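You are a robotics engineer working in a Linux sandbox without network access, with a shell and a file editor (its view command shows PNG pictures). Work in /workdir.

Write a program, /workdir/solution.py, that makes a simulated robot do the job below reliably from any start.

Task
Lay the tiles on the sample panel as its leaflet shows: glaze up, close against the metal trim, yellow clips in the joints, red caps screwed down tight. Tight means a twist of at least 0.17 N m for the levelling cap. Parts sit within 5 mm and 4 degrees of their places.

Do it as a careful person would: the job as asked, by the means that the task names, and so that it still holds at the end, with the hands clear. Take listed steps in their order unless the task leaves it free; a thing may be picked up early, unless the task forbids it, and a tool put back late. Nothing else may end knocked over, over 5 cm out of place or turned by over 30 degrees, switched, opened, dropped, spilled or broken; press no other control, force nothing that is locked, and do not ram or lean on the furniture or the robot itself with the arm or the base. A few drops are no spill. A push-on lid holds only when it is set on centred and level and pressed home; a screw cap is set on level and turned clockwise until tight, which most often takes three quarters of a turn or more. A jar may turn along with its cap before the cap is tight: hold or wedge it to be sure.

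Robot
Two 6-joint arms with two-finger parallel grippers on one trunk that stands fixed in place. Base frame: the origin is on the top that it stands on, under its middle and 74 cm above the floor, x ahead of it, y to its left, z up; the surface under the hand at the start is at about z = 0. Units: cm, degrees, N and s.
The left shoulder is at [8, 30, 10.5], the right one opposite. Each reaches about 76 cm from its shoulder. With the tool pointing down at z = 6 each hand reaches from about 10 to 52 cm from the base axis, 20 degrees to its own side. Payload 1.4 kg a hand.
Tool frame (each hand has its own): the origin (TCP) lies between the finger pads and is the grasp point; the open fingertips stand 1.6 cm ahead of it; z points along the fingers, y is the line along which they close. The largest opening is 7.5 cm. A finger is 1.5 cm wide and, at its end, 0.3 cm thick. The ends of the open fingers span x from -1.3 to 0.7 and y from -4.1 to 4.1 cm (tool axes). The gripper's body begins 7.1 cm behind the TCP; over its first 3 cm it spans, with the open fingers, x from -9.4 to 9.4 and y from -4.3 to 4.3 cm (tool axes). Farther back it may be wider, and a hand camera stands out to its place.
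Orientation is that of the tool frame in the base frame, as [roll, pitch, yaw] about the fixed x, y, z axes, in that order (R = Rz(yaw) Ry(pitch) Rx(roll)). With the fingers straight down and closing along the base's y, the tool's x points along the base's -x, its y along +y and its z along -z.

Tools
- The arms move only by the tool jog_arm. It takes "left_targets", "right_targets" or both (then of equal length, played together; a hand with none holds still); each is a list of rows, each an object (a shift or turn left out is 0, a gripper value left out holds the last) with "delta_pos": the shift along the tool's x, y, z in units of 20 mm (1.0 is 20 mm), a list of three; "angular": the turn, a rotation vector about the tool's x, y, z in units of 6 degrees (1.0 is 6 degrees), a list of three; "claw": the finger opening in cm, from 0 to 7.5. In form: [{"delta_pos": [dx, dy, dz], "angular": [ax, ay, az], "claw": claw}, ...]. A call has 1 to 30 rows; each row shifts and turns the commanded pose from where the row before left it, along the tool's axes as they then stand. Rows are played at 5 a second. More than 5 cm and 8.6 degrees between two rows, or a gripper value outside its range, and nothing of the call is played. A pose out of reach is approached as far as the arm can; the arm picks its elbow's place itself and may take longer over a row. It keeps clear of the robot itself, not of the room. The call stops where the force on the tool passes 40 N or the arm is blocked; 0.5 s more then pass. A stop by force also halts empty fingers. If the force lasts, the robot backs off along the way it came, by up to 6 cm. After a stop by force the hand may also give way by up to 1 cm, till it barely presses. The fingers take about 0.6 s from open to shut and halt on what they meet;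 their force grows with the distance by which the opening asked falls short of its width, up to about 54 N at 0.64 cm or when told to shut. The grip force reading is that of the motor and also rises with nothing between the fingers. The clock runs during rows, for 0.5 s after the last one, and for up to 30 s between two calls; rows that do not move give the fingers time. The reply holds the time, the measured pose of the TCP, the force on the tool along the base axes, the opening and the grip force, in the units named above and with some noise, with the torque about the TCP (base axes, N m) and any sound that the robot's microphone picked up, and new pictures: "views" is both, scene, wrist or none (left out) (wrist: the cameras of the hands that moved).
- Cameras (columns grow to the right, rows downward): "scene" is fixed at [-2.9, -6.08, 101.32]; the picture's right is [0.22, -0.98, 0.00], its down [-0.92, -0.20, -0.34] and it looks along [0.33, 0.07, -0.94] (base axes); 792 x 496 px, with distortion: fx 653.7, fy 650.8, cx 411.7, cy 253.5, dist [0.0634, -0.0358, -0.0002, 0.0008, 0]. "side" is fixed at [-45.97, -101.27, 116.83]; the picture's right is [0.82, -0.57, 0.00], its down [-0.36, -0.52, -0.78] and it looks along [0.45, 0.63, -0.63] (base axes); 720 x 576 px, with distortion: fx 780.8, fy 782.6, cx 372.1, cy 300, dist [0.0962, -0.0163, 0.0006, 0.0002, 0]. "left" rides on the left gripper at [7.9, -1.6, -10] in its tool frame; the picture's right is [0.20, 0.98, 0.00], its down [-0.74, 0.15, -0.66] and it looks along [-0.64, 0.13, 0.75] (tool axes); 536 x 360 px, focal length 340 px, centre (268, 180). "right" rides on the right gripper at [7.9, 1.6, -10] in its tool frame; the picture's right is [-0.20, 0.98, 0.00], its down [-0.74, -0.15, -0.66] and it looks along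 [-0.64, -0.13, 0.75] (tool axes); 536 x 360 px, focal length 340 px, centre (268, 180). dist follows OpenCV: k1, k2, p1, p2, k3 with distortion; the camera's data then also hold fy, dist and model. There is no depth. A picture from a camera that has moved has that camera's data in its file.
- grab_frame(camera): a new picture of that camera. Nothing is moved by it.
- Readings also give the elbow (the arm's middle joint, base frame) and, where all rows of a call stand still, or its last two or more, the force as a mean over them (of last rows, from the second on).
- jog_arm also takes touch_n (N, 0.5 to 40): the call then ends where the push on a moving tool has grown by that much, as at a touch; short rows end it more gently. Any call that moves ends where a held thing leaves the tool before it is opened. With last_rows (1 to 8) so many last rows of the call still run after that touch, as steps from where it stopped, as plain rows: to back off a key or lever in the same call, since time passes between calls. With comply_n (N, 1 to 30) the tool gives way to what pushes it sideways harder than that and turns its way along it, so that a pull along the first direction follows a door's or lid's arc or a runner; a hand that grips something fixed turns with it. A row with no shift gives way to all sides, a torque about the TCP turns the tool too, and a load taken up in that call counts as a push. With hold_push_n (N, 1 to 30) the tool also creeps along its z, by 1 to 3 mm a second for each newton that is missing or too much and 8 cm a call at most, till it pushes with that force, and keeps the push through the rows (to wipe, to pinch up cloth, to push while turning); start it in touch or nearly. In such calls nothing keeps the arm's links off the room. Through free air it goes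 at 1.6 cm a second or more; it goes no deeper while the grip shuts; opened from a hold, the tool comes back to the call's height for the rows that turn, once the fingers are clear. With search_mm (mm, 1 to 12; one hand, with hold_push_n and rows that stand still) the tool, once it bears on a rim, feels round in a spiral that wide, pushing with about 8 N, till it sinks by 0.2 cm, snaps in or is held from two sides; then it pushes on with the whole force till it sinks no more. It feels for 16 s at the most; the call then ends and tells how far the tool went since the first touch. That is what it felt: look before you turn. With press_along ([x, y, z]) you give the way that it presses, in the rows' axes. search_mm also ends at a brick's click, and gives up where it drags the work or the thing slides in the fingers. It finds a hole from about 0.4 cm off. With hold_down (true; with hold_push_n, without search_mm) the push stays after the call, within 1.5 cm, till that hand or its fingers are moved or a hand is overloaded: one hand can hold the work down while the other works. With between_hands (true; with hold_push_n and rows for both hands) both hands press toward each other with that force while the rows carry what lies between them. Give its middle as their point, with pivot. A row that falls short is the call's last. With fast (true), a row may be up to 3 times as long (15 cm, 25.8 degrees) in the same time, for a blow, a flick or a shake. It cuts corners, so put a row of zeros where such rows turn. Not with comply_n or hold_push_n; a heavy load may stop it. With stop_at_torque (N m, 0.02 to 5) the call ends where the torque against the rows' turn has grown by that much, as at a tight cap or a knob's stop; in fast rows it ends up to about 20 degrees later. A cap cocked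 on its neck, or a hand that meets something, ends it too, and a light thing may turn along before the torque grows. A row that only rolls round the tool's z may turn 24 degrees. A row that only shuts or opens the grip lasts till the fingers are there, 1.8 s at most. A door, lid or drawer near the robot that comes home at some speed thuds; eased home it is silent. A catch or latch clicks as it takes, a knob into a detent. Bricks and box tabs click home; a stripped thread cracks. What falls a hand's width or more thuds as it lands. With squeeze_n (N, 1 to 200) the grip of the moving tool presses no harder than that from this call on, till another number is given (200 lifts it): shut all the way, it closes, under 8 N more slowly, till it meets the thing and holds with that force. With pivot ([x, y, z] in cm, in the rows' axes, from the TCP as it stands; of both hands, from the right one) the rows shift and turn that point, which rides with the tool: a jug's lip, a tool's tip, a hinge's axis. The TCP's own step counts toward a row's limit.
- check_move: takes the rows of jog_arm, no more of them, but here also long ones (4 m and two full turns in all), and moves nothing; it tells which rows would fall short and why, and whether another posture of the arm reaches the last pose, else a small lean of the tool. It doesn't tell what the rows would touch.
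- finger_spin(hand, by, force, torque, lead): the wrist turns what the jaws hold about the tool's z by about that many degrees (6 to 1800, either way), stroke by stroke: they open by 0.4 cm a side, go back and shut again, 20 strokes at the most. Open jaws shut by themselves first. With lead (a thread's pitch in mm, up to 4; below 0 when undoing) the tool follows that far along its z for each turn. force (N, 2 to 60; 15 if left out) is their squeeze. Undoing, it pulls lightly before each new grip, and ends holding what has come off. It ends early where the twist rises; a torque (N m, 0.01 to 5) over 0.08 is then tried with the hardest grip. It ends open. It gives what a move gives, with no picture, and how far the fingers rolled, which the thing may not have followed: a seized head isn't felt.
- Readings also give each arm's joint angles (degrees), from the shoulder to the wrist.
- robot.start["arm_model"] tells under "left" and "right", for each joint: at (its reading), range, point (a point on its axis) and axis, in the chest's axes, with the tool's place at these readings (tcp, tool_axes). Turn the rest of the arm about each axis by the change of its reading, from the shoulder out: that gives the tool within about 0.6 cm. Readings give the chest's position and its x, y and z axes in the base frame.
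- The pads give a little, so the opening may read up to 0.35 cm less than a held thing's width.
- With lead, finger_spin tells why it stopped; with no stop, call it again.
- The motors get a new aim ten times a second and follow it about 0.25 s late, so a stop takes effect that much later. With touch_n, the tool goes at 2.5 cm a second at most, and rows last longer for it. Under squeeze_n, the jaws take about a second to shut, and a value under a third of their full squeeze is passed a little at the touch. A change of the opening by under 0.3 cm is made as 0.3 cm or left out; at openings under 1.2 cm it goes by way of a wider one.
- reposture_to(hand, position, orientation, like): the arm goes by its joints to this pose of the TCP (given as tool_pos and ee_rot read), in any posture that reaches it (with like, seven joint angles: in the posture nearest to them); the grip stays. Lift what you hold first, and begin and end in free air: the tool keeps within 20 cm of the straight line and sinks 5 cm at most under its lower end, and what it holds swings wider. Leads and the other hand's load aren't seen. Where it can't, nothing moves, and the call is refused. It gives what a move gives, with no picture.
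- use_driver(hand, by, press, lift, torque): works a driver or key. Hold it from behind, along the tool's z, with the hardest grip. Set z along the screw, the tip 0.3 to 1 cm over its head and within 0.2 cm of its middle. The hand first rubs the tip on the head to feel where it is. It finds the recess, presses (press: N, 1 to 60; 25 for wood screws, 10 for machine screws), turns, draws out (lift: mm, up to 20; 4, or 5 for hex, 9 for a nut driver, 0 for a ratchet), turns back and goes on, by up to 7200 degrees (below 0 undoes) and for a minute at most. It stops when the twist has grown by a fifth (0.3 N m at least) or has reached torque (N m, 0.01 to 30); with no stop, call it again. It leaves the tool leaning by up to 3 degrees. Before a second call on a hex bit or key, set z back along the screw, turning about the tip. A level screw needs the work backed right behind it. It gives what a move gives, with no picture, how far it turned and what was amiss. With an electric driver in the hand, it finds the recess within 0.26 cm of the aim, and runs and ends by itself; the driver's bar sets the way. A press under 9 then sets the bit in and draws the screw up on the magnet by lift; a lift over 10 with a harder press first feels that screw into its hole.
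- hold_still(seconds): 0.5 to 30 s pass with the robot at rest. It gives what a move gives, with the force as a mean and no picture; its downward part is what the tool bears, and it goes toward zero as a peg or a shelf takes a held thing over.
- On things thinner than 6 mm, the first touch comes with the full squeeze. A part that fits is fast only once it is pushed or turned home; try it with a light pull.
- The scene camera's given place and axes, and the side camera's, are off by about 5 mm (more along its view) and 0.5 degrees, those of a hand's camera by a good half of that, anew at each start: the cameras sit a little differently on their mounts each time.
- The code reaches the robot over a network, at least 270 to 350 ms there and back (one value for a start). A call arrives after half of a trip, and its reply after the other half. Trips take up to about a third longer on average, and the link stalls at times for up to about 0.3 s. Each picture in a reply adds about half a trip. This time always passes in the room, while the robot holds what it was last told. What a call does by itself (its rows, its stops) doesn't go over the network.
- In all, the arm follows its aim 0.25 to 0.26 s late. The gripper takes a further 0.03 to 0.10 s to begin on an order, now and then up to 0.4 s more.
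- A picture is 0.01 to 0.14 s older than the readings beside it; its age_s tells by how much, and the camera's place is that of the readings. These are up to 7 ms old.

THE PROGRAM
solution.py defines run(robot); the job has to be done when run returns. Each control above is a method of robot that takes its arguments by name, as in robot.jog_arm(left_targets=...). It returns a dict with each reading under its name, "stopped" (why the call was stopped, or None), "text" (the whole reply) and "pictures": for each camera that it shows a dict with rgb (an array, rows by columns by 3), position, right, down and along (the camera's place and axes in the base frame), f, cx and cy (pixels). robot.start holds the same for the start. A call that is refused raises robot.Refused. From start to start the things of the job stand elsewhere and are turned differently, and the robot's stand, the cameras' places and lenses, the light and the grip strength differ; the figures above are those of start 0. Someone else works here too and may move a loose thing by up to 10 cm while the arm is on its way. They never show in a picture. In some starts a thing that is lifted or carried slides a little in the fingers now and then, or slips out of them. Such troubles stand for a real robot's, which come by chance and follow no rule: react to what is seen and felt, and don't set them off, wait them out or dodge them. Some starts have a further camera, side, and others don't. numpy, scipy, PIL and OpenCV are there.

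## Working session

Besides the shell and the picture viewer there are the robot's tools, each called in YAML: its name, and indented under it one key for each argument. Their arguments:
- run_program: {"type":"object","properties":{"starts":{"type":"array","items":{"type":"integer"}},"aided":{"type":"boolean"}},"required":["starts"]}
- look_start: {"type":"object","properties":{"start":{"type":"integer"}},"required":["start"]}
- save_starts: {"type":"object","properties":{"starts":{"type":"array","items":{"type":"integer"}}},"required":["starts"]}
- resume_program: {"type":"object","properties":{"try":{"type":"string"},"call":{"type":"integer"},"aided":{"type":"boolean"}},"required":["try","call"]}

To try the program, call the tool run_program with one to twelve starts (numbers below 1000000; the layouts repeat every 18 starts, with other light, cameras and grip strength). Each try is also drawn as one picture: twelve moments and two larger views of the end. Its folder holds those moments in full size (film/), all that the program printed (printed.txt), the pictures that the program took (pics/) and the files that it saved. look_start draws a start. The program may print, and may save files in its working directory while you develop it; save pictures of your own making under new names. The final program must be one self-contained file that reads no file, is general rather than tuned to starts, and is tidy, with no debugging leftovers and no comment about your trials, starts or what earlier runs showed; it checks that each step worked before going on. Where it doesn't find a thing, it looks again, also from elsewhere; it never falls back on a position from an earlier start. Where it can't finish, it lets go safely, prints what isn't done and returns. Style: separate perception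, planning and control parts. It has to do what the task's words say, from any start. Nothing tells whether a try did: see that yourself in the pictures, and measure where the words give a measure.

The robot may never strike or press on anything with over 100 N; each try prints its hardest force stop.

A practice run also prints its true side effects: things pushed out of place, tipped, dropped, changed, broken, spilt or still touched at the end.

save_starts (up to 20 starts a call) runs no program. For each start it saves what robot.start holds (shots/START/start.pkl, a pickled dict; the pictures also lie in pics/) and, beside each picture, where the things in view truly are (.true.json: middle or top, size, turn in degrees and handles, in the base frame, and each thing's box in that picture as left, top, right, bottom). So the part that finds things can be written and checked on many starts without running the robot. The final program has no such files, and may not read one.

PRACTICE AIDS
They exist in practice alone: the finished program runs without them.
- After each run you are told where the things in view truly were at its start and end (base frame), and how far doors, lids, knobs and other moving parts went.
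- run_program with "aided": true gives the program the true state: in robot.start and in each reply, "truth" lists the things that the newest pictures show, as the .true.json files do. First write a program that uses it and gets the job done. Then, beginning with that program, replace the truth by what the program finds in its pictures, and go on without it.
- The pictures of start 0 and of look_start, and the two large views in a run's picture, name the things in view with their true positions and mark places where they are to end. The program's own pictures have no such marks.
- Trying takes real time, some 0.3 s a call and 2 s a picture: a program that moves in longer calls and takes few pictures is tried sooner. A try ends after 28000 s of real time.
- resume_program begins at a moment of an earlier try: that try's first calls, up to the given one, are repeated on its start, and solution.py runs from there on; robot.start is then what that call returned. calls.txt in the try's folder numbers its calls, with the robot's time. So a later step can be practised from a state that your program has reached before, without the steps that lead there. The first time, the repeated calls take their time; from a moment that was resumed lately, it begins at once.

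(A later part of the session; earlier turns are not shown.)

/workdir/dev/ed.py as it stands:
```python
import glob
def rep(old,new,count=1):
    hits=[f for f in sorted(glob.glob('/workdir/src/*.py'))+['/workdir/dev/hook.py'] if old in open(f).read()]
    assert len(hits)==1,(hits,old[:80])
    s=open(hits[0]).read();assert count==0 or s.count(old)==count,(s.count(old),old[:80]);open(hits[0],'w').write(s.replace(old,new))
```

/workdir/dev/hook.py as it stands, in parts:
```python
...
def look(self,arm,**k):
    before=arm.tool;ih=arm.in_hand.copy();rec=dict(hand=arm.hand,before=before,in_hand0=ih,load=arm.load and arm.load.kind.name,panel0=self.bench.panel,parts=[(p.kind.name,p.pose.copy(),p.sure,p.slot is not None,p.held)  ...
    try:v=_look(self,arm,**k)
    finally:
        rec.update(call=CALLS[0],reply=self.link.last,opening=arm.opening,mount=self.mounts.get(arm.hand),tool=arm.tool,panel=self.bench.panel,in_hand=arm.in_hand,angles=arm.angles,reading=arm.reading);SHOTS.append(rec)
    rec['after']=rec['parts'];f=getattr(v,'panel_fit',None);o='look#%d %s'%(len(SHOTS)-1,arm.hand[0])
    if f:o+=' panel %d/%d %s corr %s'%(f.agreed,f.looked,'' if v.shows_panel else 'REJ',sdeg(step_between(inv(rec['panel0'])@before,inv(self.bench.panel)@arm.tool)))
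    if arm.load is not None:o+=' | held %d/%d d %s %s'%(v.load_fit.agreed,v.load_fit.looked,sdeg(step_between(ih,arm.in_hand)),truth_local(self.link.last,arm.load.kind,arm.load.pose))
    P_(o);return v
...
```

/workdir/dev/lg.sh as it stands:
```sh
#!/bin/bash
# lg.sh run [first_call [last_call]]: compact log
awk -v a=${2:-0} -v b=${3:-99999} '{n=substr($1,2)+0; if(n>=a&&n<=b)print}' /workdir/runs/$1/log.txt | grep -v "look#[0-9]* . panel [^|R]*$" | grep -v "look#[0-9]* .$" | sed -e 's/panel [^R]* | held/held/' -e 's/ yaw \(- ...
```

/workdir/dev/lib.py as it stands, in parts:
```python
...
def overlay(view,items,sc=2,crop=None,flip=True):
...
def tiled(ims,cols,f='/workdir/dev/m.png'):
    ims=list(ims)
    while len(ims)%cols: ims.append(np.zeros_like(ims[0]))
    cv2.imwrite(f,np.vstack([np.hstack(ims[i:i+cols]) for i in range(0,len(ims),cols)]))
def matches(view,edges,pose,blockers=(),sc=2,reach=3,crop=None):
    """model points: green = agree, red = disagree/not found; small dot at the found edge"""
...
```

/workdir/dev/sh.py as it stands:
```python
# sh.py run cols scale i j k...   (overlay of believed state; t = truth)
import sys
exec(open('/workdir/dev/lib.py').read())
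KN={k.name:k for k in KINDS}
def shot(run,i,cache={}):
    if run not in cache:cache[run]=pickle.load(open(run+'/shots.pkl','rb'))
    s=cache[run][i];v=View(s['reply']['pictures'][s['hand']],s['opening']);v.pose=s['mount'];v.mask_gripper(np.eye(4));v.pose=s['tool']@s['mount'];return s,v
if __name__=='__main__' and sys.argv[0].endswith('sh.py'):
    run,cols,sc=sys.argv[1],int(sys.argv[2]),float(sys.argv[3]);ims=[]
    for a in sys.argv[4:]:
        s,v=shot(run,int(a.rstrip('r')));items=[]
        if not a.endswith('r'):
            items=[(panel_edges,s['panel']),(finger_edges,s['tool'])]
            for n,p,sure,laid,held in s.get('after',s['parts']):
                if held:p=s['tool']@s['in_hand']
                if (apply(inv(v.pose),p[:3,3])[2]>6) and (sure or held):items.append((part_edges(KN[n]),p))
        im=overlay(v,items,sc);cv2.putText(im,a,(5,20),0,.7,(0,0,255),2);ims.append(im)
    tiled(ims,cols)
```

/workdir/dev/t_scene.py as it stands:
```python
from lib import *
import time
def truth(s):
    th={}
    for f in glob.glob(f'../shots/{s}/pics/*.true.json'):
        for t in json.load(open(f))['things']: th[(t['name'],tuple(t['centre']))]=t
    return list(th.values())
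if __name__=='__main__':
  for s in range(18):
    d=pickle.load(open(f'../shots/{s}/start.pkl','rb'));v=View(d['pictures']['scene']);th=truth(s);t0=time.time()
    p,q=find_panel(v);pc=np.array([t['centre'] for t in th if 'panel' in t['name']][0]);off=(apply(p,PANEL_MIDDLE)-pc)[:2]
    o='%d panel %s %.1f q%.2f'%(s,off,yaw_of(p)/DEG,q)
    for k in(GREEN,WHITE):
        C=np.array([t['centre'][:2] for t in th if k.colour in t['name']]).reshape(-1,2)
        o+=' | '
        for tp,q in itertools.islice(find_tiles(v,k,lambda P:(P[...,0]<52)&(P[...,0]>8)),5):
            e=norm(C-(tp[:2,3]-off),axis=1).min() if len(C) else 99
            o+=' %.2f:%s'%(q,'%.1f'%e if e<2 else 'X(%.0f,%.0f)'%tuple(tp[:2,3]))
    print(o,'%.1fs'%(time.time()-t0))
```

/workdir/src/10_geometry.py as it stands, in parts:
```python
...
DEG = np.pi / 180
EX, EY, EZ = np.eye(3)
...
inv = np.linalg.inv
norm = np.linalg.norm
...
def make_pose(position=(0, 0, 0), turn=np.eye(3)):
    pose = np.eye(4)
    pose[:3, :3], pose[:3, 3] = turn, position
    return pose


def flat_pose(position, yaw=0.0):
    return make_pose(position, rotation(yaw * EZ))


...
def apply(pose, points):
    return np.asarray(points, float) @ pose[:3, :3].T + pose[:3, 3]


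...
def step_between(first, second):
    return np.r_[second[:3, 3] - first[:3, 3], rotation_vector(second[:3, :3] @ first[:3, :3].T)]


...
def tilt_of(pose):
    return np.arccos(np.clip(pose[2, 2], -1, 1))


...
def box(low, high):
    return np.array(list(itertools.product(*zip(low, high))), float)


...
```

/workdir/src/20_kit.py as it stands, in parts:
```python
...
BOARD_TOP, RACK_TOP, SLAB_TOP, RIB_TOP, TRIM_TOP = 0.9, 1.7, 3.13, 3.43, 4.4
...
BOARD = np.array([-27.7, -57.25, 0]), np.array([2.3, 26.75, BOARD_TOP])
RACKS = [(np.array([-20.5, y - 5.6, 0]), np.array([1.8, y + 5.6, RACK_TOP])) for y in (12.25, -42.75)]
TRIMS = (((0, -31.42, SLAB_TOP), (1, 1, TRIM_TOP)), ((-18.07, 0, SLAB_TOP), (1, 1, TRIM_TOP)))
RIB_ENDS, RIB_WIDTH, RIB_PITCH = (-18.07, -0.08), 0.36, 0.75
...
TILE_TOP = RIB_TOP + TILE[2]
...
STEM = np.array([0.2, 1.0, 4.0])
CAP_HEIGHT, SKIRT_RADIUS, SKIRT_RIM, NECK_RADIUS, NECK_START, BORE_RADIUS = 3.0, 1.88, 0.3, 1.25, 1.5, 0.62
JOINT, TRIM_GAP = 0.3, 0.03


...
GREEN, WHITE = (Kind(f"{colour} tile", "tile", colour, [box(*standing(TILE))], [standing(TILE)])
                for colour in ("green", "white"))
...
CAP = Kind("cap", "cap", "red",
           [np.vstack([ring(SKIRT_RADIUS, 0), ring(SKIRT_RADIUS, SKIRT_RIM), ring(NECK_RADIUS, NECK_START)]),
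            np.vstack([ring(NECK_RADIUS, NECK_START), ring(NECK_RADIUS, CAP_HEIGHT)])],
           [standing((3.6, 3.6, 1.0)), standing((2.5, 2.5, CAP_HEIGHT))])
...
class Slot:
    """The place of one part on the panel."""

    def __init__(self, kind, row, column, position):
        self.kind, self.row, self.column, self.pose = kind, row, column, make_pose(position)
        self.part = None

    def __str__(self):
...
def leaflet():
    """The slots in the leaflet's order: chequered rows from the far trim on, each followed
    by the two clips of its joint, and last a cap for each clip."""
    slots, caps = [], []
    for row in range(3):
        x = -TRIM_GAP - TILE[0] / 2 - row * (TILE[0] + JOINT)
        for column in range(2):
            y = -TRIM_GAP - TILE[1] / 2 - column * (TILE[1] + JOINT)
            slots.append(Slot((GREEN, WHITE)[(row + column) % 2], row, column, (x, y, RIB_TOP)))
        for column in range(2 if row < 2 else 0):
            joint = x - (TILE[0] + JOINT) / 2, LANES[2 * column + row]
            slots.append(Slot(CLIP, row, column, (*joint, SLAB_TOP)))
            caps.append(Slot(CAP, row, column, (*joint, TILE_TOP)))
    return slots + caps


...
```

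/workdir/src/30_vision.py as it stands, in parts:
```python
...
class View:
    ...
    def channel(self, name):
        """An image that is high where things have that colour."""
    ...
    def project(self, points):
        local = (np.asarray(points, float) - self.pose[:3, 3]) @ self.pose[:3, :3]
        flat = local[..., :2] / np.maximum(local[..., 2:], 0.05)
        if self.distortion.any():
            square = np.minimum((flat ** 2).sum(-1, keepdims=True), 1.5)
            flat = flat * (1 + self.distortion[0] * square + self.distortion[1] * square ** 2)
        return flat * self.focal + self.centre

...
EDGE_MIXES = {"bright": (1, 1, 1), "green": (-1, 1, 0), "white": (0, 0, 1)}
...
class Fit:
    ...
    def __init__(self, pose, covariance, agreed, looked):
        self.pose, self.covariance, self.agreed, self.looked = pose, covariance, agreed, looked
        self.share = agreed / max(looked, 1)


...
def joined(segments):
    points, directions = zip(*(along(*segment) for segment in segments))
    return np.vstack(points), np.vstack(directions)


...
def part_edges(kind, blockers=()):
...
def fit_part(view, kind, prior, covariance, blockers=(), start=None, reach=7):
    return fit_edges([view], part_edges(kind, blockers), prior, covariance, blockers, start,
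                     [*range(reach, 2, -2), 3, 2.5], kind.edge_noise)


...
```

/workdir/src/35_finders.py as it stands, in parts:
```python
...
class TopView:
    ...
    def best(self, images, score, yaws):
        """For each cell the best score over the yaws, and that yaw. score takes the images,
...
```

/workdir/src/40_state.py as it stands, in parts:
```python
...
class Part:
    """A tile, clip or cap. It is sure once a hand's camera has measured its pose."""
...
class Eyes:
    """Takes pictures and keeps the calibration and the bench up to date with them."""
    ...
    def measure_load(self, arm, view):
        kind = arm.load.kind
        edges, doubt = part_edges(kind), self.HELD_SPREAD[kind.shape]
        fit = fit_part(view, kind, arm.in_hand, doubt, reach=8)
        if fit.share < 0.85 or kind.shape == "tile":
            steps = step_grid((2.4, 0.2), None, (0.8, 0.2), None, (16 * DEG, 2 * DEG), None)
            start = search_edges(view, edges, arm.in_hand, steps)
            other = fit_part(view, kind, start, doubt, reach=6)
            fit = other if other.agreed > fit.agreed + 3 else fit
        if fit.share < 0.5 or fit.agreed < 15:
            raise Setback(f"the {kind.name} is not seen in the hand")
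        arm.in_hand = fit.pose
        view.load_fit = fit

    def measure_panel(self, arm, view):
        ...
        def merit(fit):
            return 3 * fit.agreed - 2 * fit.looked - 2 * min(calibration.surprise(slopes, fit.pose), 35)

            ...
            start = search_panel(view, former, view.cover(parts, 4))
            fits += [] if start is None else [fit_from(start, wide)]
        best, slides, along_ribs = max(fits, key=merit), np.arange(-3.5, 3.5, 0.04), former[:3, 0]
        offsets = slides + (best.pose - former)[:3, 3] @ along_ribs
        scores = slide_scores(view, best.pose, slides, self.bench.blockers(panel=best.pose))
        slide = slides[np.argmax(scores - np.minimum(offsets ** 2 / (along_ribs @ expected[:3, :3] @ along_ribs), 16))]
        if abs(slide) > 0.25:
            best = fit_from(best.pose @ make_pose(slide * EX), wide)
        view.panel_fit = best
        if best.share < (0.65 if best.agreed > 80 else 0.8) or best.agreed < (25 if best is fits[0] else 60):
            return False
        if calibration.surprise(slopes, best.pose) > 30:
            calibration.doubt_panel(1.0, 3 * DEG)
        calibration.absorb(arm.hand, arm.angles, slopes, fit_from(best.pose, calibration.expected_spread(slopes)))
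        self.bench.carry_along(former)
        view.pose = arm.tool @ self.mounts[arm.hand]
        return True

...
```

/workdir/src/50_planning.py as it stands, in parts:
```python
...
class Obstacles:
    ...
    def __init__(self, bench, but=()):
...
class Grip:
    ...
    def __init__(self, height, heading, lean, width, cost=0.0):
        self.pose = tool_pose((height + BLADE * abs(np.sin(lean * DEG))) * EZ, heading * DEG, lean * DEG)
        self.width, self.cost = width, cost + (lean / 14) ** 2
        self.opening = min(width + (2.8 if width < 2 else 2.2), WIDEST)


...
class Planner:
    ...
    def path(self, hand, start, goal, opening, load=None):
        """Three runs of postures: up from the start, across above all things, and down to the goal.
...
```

```bash
cd /workdir; cat dev/mt.py; python dev/mt.py 2 1.2 016_start0:12:p 016_start0:26:p 016_start0:16:p 016_start0:24:p
```

```text
# mt.py cols scale run:shot[:p] ...  edge matches of laid parts (and panel with :p), of loose sure parts with :l
import sys
exec(open('/workdir/dev/sh.py').read().split("if __name__")[0])
ims=[]
for a in sys.argv[3:]:
    a=a.split(':');s,v=shot('runs/'+a[0],int(a[1]));mode=a[2] if len(a)>2 else ''
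    parts=[(KN[n],s['tool']@s['in_hand'] if h else p,laid,h,su) for n,p,su,laid,h in s.get('after',s['parts'])];parts=[q for q in parts if q[2] or q[3] or ('l' in mode and q[4])]
    def bl(but):return [(s['panel'],*t) for t in TRIMS]+[(q[1],lo-.04,hi+.04) for q in parts if q is not but for lo,hi in q[0].boxes]
    def edges(view,_):
        out=[]
        for q in parts+([None] if 'p' in mode else []):
            pose=s['panel'] if q is None else q[1];b=bl(q)
            if apply(inv(v.pose),pose[:3,3])[2]<5 and q is not None:continue
            for P,D,c in (panel_edges if q is None else part_edges(q[0],b))(view,pose):
                W=apply(pose,P);k=~hidden(view.pose[:3,3],W,b);out.append((W[k],(D@pose[:3,:3].T)[k],c))
        return out
    im=matches(v,edges,np.eye(4),(),float(sys.argv[2]));cv2.putText(im,':'.join(a),(5,20),0,.6,(0,0,255),2);ims.append(im)
tiled(ims,int(sys.argv[1]))
```

View /workdir/dev/m.png

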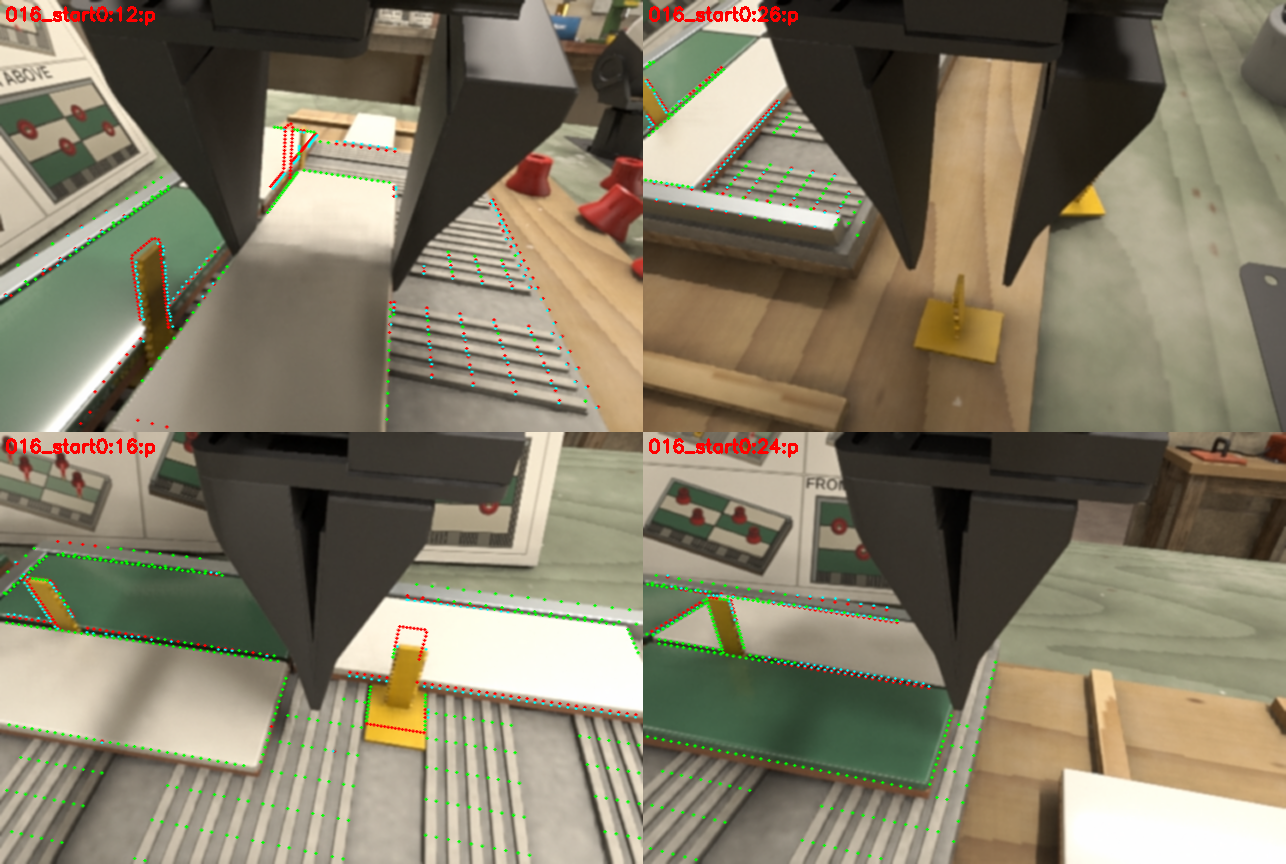

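```bash
cd /workdir; cat dev/sh.py | head -30; dev/lg.sh 015_start3 | tail -8; python dev/mt.py 2 1.2 015_start3:13 015_start3:14
```

```text
# sh.py run cols scale i j k...   (overlay of believed state; t = truth)
import sys
exec(open('/workdir/dev/lib.py').read())
KN={k.name:k for k in KINDS}
def shot(run,i,cache={}):
    if run not in cache:cache[run]=pickle.load(open(run+'/shots.pkl','rb'))
    s=cache[run][i];v=View(s['reply']['pictures'][s['hand']],s['opening']);v.pose=s['mount'];v.mask_gripper(np.eye(4));v.pose=s['tool']@s['mount'];return s,v
if __name__=='__main__' and sys.argv[0].endswith('sh.py'):
    run,cols,sc=sys.argv[1],int(sys.argv[2]),float(sys.argv[3]);ims=[]
    for a in sys.argv[4:]:
        s,v=shot(run,int(a.rstrip('r')));items=[]
        if not a.endswith('r'):
            items=[(panel_edges,s['panel']),(finger_edges,s['tool'])]
            for n,p,sure,laid,held in s.get('after',s['parts']):
                if held:p=s['tool']@s['in_hand']
                if (apply(inv(v.pose),p[:3,3])[2]>6) and (sure or held):items.append((part_edges(KN[n]),p))
        im=overlay(v,items,sc);cv2.putText(im,a,(5,20),0,.7,(0,0,255),2);ims.append(im)
    tiled(ims,cols)
[43 94] locate green tile sd [0.03 0.02] 82/86 d [-0.04 0.27] est-true [-0.05 0.1 -0.01] true [-2.5 -8.1 3.9] 90 ERR [-0.02 -0.48] -0.3
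[46 101] advance short 0.01 lag [-0.08 1.03 -0.24 1.59 0.69 0.27] F [0.6, -3.5, 0.9]
[49 105] locate green tile sd [0.02 0.02] 85/87 d [-0.01 0.03] est-true [-0.06 0.1 -0.01] true [-2.5 -7.6 3.9] 90 ERR [-0.03 0.03] -0.3
[49 105] == checkpoint green tile of row 1, left
[52 117] look#12 r panel 31/51 REJ corr [0.02 -0.02 0.04 -0.01 -0.01 0.11]
[52 117] measure white tile True 95/95 d [0.01 0.15 -0.07 0.05 0.02 -0.21] est-true [0.11 0.08 -0.12] true [-1.1 -42.8 2.2] -90
[59 129] look#13 r held 62/74 d [-1.22 -0. 0.2 0.55 0.64 -0.05] est-true [0. 1.2 -0.08] true [-3.8 -23.7 5.4] yaw -90 tilt 1
[59 129] Traceback (most recent call last): File "solution.py", line 2028, in run if slot.part is None:job.fill(slot);checkpoint(str(slot)) ~~~~~~~~^^^^^^ File "solution.Traceback (most recent call last):
  File "/workdir/dev/mt.py", line 6, in <module>
    a=a.split(':');s,v=shot('runs/'+a[0],int(a[1]));mode=a[2] if len(a)>2 else ''
                       ~~~~^^^^^^^^^^^^^^^^^^^^^^^^
  File "<string>", line 7, in shot
IndexError: list index out of range
```

View /workdir/dev/m.png

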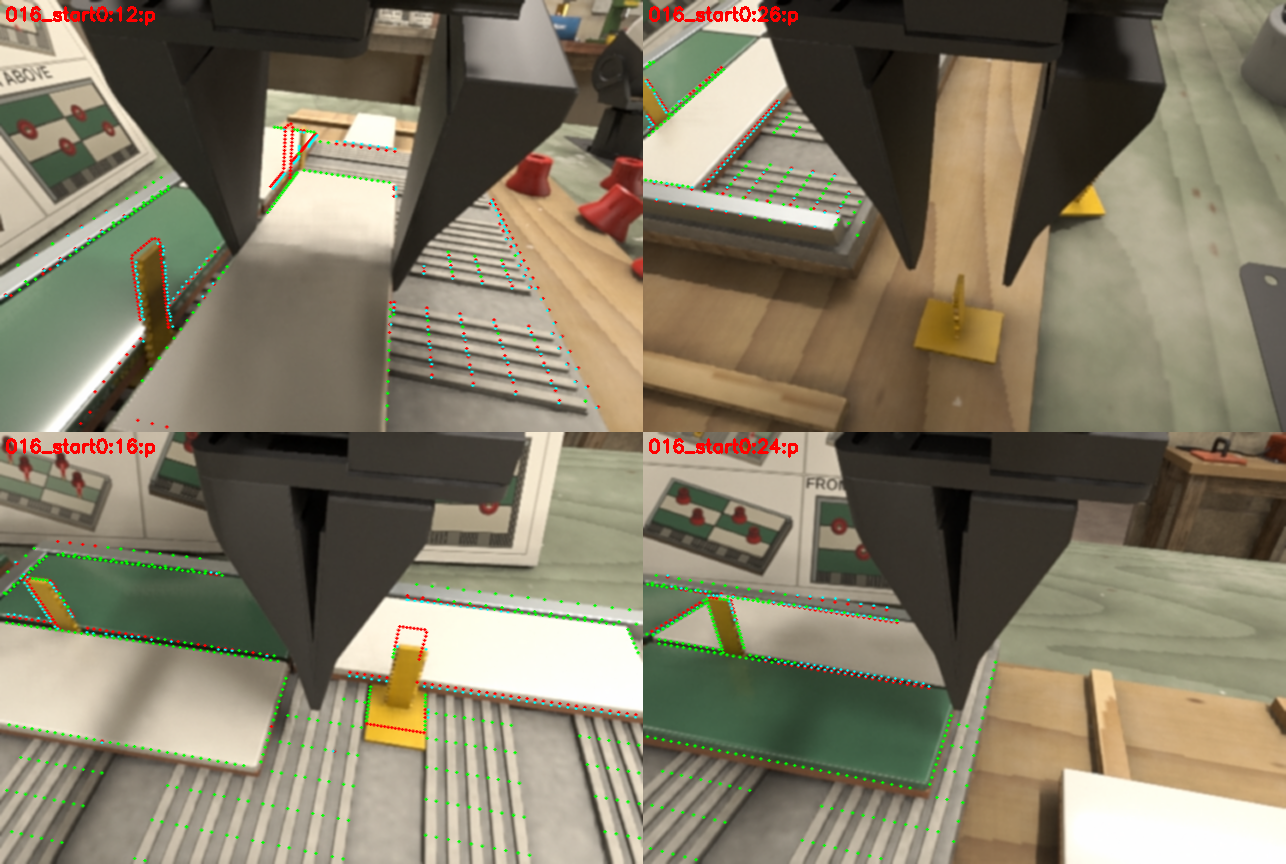

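```bash
cd /workdir; python dev/mt.py 1 1.5 015_start3:13
```

```text
(no output)
```

View /workdir/dev/m.png

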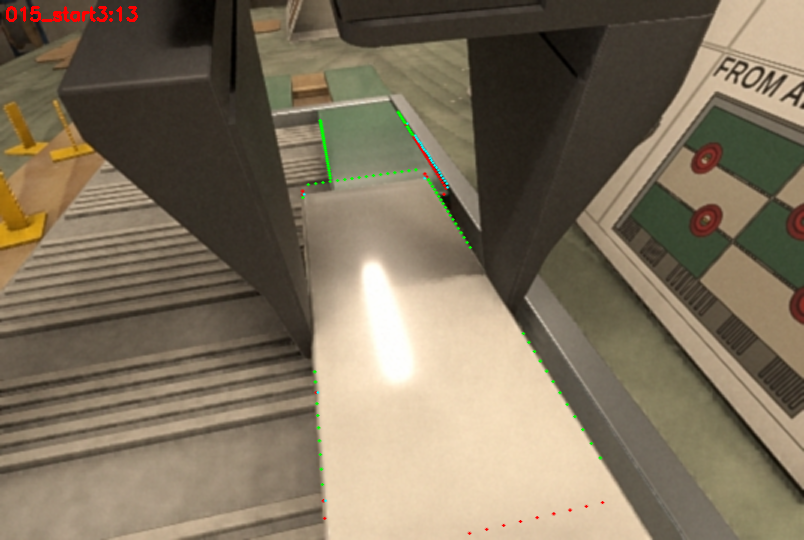

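```bash
cd /workdir; cat dev/t_tile.py; cat dev/t_plan.py
```

```text
exec(open('/workdir/dev/sh.py').read().split("if __name__")[0])
def truths(s,name):
    th=s['reply']['truth'];th=th if isinstance(th,list) else th['things']
    pn=[t for t in th if 'panel' in t['name']]
    if not pn:return []
    tp=flat_pose((*pn[0]['centre'][:2],0),(pn[0]['yaw']+90)*DEG)@make_pose((8.6,15.3,0))
    return [(apply(inv(tp),t['centre']),t) for t in th if name.split()[0] in t['name']]
def refit(s,v):
    P=s['panel'];bl=[(P,*t) for t in TRIMS]
    for n,p,sure,laid,held in s.get('after',s['parts']):
        if held:p=s['tool']@s['in_hand']
        if laid or held:bl+=[(p,lo-.1,hi+.1) for lo,hi in KN[n].boxes]
    f=fit_edges([v],panel_edges,P,spread(.15,.3*DEG),bl);v.pose=P@inv(f.pose)@v.pose;return P,f
if __name__=='__main__' and 't_tile' in sys.argv[0]:
  E=[]
  for i in range(15):
    s,v=shot('runs/011_start0',i);P,f=refit(s,v)
    tiles=[(P@make_pose((-2.5,y,RIB_TOP)),k) for y,k in((-7.6,GREEN),(-22.9,WHITE))]
    for p,k in tiles:
        bl=[(P,*t) for t in TRIMS]+[(q,*kk.boxes[0]) for q,kk in tiles if kk is not k]
        g=fit_edges([v],part_edges(k,bl),p,spread((.5,.5,.03),np.array([.1,.1,5])*DEG),bl,reaches=(7,5,3,2,2))
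        if g.looked>30:e=step_between(inv(P)@p,inv(P)@g.pose);print(i,k.colour,'%d/%d'%(g.agreed,g.looked),e[:3],'%.1f'%(e[5]/DEG),'sd',np.sqrt(np.diag(g.covariance))[:2]);E.append(e)
  print(np.mean(E,0),np.std(E,0))
  for r in('007','008','010'):
    run='runs/%s_start0'%r;S=pickle.load(open(run+'/shots.pkl','rb'))
    for i,s in enumerate(S):
        if s['load'] and 'tile' in s['load']:
            s,v=shot(run,i);P,f=refit(s,v);k=KN[s['load']];p=v.pose@inv(s['mount'])@s['in_hand']
            g=fit_edges([v],part_edges(k),p,spread((.5,.5,.3),np.array([3,3,3])*DEG),reaches=(7,5,3,2,2));c=apply(inv(P)@g.pose,.45*EZ)
            t=min(truths(s,k.name),key=lambda t:norm(t[0]-c));print(r,i,k.colour,'%d/%d'%(g.agreed,g.looked),c-t[0],'tilt %.1f'%(tilt_of(g.pose)/DEG),t[1]['tilt'],'sd',np.sqrt(np.diag(g.covariance))[:3],'in hand',(inv(v.pose@inv(s['mount']))@g.pose)[:3,3])
from lib import *
from t_scene import truth
import time,sys
def world(s):
    d=pickle.load(open(f'../shots/{s}/start.pkl','rb'));th=truth(s)
    cal=Calibration(d);b=Bench(cal);pc=np.array([t['centre'] for t in th if 'panel' in t['name']][0])
    P=flat_pose((pc[0]+8.7,pc[1]+15.3,0));cal.place_panel(P);b.board=P
    for k,sg in((GREEN,1),(WHITE,-1)):
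        for x in(7.5,-.7,-8.9):b.parts.append(Part(k,flat_pose((pc[0]+x,pc[1]+27.5*sg,1.75)),True))
    for t in th:
        k=CLIP if 'clip' in t['name'] else CAP if 'cap' in t['name'] else None
        if k is None:continue
        R=rotation((t['yaw']+90)*DEG*EZ)
        R=R@rotation(100*DEG*EX) if t['tilt']>60 else rotation(-t['tilt']*DEG*EY)@R
        b.parts.append(Part(k,make_pose(t['centre']-R[:,2]*(2 if k is CLIP else 1.5),R),True))
    return d,cal,b,Planner(b)
if __name__=='__main__':
  for s in map(int,sys.argv[1:]):
    d,cal,b,pl=world(s);slots=leaflet();o=str(s);t0=time.time()
    for i,sl in enumerate(slots):
        part,hand,grip,pose=pl.choose([x for x in slots[i:] if x.kind is sl.kind])
        if hand: o+=' %s%s%d%s'%(sl.kind.name[:2],hand[0].upper(),round(np.arcsin(-grip.pose[2,0]*-1)/DEG),'n' if grip.width==1 else '')
        else: o+=' %s**(%.0f,%.0f)'%(sl.kind.name[:2],*part.pose[:2,3])
        part.pose=b.panel@sl.pose;part.slot=sl
    print(o,'%.0fs'%(time.time()-t0))
  print(pl.chains['left'].forward(pl.parked('left'))[:2])
```

```bash
cd /workdir; cat > dev/t_held.py <<'E'
exec(open('/workdir/dev/t_tile.py').read().split("if __name__")[0].replace("exec(open('/workdir/dev/sh.py').read().split(\"","")if 0 else open('/workdir/dev/sh.py').read().split("if __name__")[0])
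def truths(s,name):
    th=s['reply']['truth'];th=th if isinstance(th,list) else th['things']
    pn=[t for t in th if 'panel' in t['name']]
    if not pn:return []
    tp=flat_pose((*pn[0]['centre'][:2],0),(pn[0]['yaw']+90)*DEG)@make_pose((8.6,15.3,0))
    return [(apply(inv(tp),t['centre']),t) for t in th if name.split()[0] in t['name']]
if 't_held' in sys.argv[0]:
  for run in sorted(glob.glob('runs/'+sys.argv[1]+'_start*')):
    if not os.path.exists(run+'/shots.pkl'):continue
    S=pickle.load(open(run+'/shots.pkl','rb'))
    for i,s in enumerate(S):
        if s['load'] and sys.argv[2] in s['load']:
            s,v=shot(run,i);v.pose=s['mount'];k=KN[s['load']]
            arm=type('A',(),{})();arm.load=Part(k,np.eye(4));arm.in_hand=s['in_hand0']
            try:Eyes.measure_load(Eyes,arm,v)
            except Setback as e:print(run,i,e);continue
            c=apply(inv(s['panel'])@s['tool']@arm.in_hand,k.corners[:,2].max()/2*EZ);T=truths(s,k.name)
            if T:t=min(T,key=lambda t:norm(t[0]-c));print(run[5:],i,k.colour,'%d/%d'%(v.load_fit.agreed,v.load_fit.looked),c-t[0],'tilt %.1f'%(tilt_of(s['tool']@arm.in_hand)/DEG),t[1]['tilt'])
E
python dev/t_held.py '01[1-6]' white; python - <<'E'
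import sys; sys.path.insert(0,'/workdir/dev')
from ed import rep
rep('''                value = blue
''','''                value = blue - 1.5 * np.maximum(green - red + 0.02, 0)
''')
rep('''EDGE_MIXES = {"bright": (1, 1, 1), "green": (-1, 1, 0), "white": (0, 0, 1)}


''','')
rep('''    if cue in EDGE_MIXES:
        change = (colours[:, 2:] - colours[:, :-2]) @ EDGE_MIXES[cue]
''','''    if cue in ("bright", "white", "green"):
        level = colours[..., 1] - colours[..., 0] if cue == "green" else np.exp(profile)
        change = level[:, 2:] - level[:, :-2]
''')
E
echo; python dev/t_held.py '01[1-6]' white
```

```text
012_start0 13 white 65/68 [ 0.01  0.18 -0.04] tilt 1.3 1
012_start0 33 white 60/67 [ 0.   -0.34 -0.02] tilt 0.4 1
013_start0 14 white 65/65 [-0.03 -0.    0.06] tilt 1.0 1
014_start3 13 white 62/64 [0.08 0.24 0.  ] tilt 0.8 1
015_start0 13 white 66/66 [0.05 0.12 0.03] tilt 0.9 1
015_start1 13 white 55/62 [ 0.1   0.38 -0.14] tilt 0.9 1
015_start3 13 white 62/74 [ 0.    1.2  -0.08] tilt 0.9 1
016_start0 12 white 63/69 [ 0.01 -0.44 -0.07] tilt 1.1 0

012_start0 13 white 66/68 [ 0.01  0.18 -0.04] tilt 1.3 1
012_start0 33 white 60/68 [ 0.   -0.34 -0.02] tilt 0.4 1
013_start0 14 white 64/64 [-0.03  0.02  0.06] tilt 1.1 1
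014_start3 13 white 62/62 [0.08 0.23 0.01] tilt 0.7 1
015_start0 13 white 66/66 [0.05 0.12 0.03] tilt 0.9 1
015_start1 13 white 58/64 [ 0.1   0.39 -0.14] tilt 0.8 1
015_start3 13 white 62/74 [ 0.    1.19 -0.08] tilt 0.9 1
016_start0 12 white 63/69 [ 0.01 -0.43 -0.08] tilt 1.1 0
```

```bash
cd /workdir; cat > dev/t.py <<'E'
exec(open('/workdir/dev/t_held.py').read())
s,v=shot('runs/015_start3',13);v.pose=s['mount']
f=fit_part(v,WHITE,s['in_hand0'],Eyes.HELD_SPREAD['tile'],reach=8);print(f.agreed,f.looked,step_between(s['in_hand0'],f.pose))
c=apply(s['in_hand0'],[(0,y,.9) for y in (7.5,-7.5)]);c=c[np.argmin(c[:,0])];p=v.project(c).astype(int)
for dy in range(-14,15,2):print(dy,v.rgb[p[1]+dy,p[0]].round(),v.channel('white')[p[1]+dy,p[0]].round(2))
tiled([matches(v,part_edges(WHITE),q,(),5,crop=(c,110)) for q in (s['in_hand0'],f.pose)],2)
E
python dev/t.py
```

```text
57 64 [-0.35 -0.02 -0.04  0.01  0.01  0.  ]
-14 [159. 143. 121.] 4.86
-12 [157. 141. 119.] 4.85
-10 [160. 144. 123.] 4.87
-8 [161. 145. 124.] 4.88
-6 [162. 148. 125.] 4.89
-4 [168. 152. 131.] 4.93
-2 [173. 158. 136.] 4.97
0 [163. 148. 127.] 4.9
2 [160. 149. 127.] 4.91
4 [161. 155. 134.] 4.95
6 [170. 163. 142.] 5.01
8 [167. 161. 139.] 4.99
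10 [149. 146. 123.] 4.88
12 [142. 140. 117.] 4.81
14 [139. 138. 114.] 4.79
```

View /workdir/dev/m.png

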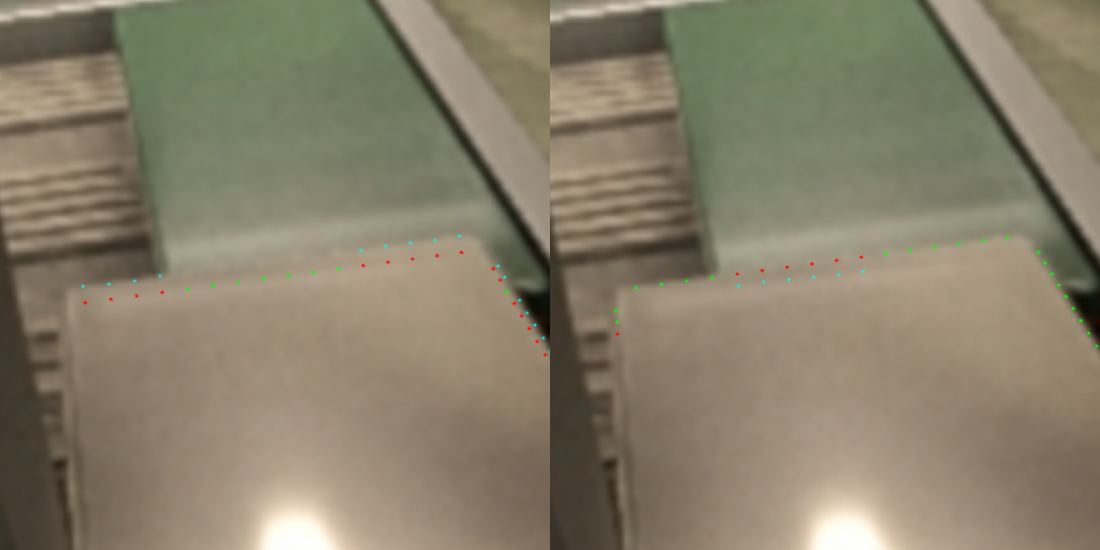

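```bash
cd /workdir/dev; nproc; for a in "0 1 2 3 4 5" "6 7 8 9 10 11" "12 13 14 15 16 17"; do (OMP_NUM_THREADS=1 python t_plan.py $a | grep -E '^[0-9]+ ' > /tmp/plan_${a%% *}.txt &) ; done; sleep 100; cat /tmp/plan_0.txt /tmp/plan_6.txt /tmp/plan_12.txt
```

```text
2
0 grL0 whR-16 clL0 clL-10 whL-24 grL-8 clL0 clR-10 grL-8 whR-8 caL0 caL-12 caL0 caL-12 12s
1 grL0 whR-16 clL12 clL-10 whL-24 grL-8 clL0 clL-10 grL-8 whR-8 caL0 caL-12 caL0 caL-12 11s
2 grL0 whR-16 clL0 clR-20 whL-24 grL-8 clL0 cl**(17,15) grL-8 whR-8 caL0 caL-12 caL0 caR-12 14s
3 grL0 whR-16 clL0 clL-10 whL-24 grL-8 clL0 clR-10 grL-8 whR-8 caL0 caL-12 caL0 caR-12 11s
4 grL0 whR-16 clL0 clL-10 whL-24 grL-8 clL0 clL-10 grL-8 whR-8 caL0 caL-12 caL0 caR-12 12s
5 grL0 whR-16 clL12 clL-10 whL-24 grL-8 clL0 clR-10 grL-8 whR-8 caL0 caL-12 caL0 caR-12 11s
6 grL0 whR-8 clL0 clL-10 whR-24 grL-8 clL0 clR0 grL0 whR0 caL0 caR-12 caL0 caR0 14s
7 grL0 whR-16 clL12 clL-10 whL-24 grL-8 clL0 clR-10 grL-8 whR-8 caL0 caL-12 caL0 caR-12 13s
8 grL-8 whR-8 clL0 clR-10 whR-16 grL-16 clL0 clR0 grL0 whR0 caL-12 caR-12 caL-12 caR0 14s
9 grL0 whR-16 clL0 clR-20 whL-24 grL-8 clL0 cl**(18,13) grL-8 whR0 caL0 caL-12 caL0 caR-12 13s
10 grL0 whR-8 clL12 clL-10 whR-24 grL-8 clL0 clR0 grL0 whR0 caL0 caR-12 caL0 caR0 12s
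11 grL0 whR-16 clL0 clL-10 whL-24 grL-8 clL0 clL-10 grL-8 whR-8 caL0 caL-12 caL0 caR-12 9s
12 grL0 whR-16 clL0 clR-20 whL-24 grL-8 clL0 clR-10 grL-8 whR-8 caL0 caL-12 caL0 caR-12 14s
13 grL0 whL-8 clL0 clL0 whL-16 grL-8 clL0 clL0 grL0 whR-16 caL0 caL0 caL0 caL0 11s
14 grL0 whR-24 clL24 clL0 whL-16 grL0 clL0 clL-10 grL0 whR-8 caL0 caL-12 caL0 caR-12 12s
15 grL0 whR-16 clL12 clL-10 whL-24 grL-8 clL12 clL-10 grL-8 whR-8 caL0 caL-12 caL0 caR-12 12s
16 grL0 whR-16 clL0 clL-10 whL-24 grL-8 clL0 clR-10 grL-8 whR-8 caL0 caL-12 caL0 caR-12 11s
17 grL0 whR-16 clL0 clL-10 whL-24 grL-8 clL0 clL-10 grL-8 whR-8 caL0 caL-12 caL0 caR-12 10s
```

```bash
cd /workdir; cat dev/ed.py; python - <<'E'
import sys; sys.path.insert(0,'/workdir/dev')
from ed import rep
# ---- kit
rep('''RACKS = [(np.array([-20.5, y - 5.6, 0]), np.array([1.8, y + 5.6, RACK_TOP])) for y in (12.25, -42.75)]
''','''RACKS, RACK_PLACES = (12.25, -42.75), (-1.1, -9.3, -17.5)
RAILS = [(np.array([-20.5, y - 0.6, 0]), np.array([1.8, y + 0.6, RACK_TOP])) for y in np.add.outer(RACKS, (-5, 5)).ravel()]
''')
rep('''JOINT, TRIM_GAP = 0.3, 0.03
''','''STEM_TOP = SLAB_TOP + STEM[2]
THREAD_START, THREAD_PITCH = 5.2, 0.3
JOINT, TRIM_GAP = 0.3, 0.03
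''')
rep('''    def __init__(self, kind, row, column, position):
        self.kind, self.row, self.column, self.pose = kind, row, column, make_pose(position)
        self.part = None
''','''    def __init__(self, kind, row, column, position, under=None):
        self.kind, self.row, self.column, self.pose = kind, row, column, make_pose(position)
        self.under, self.part, self.done = under, None, False
''')
rep('''caps.append(Slot(CAP, row, column, (*joint, TILE_TOP)))''','''caps.append(Slot(CAP, row, column, (*joint, TILE_TOP), under=slots[-1]))''')
# ---- vision
rep('''        self.share = agreed / max(looked, 1)
''','''        self.share, self.merit = agreed / max(looked, 1), 3 * agreed - 2 * looked
''')
rep('''            fit = other if other.agreed > fit.agreed + 3 else fit
''','''            fit = other if other.merit > fit.merit + 12 else fit
''')
rep('''            return 3 * fit.agreed - 2 * fit.looked - 2 * min(''','''            return fit.merit - 2 * min(''')
rep('''        if best.share < (0.65 if best.agreed > 80 else 0.8) or best.agreed''','''        if best.share < 0.62 + 0.25 * np.exp(-best.agreed / 60) or best.agreed''')
rep('''        view.load_fit = fit
''','''        view.load_fit = fit  #dev
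''')
rep('''        view.panel_fit = best
''','''        view.panel_fit = best  #dev
''')
E
cat > dev/t.py <<'E'
exec(open('/workdir/dev/sh.py').read().split("if __name__")[0])
ims=[]
for run,i in(('runs/016_start0',26),('runs/016_start0',24),('runs/016_start0',11),('runs/016_start0',18)):
    s,v=shot(run,i)
    seg=[]
    for lo,hi in RAILS+[BOARD]:
        c=box(lo,hi)[[1,3,7,5]]
        seg+=[(a,b,int(norm(a-b)*2)+1) for a,b in zip(c,np.roll(c,-1,0))]
    P,D=joined(seg);k=apply(inv(v.pose)@s['panel'],P)[:,2]>3
    ims.append(overlay(v,[(lambda v,p:[(P[k],D[k],'any')],s['panel'])],1.1))
tiled(ims,2)
E
python dev/t.py
```

```text
import glob
def rep(old,new,count=1):
    hits=[f for f in sorted(glob.glob('/workdir/src/*.py'))+['/workdir/dev/hook.py'] if old in open(f).read()]
    assert len(hits)==1,(hits,old[:80])
    s=open(hits[0]).read();assert count==0 or s.count(old)==count,(s.count(old),old[:80]);open(hits[0],'w').write(s.replace(old,new))
```

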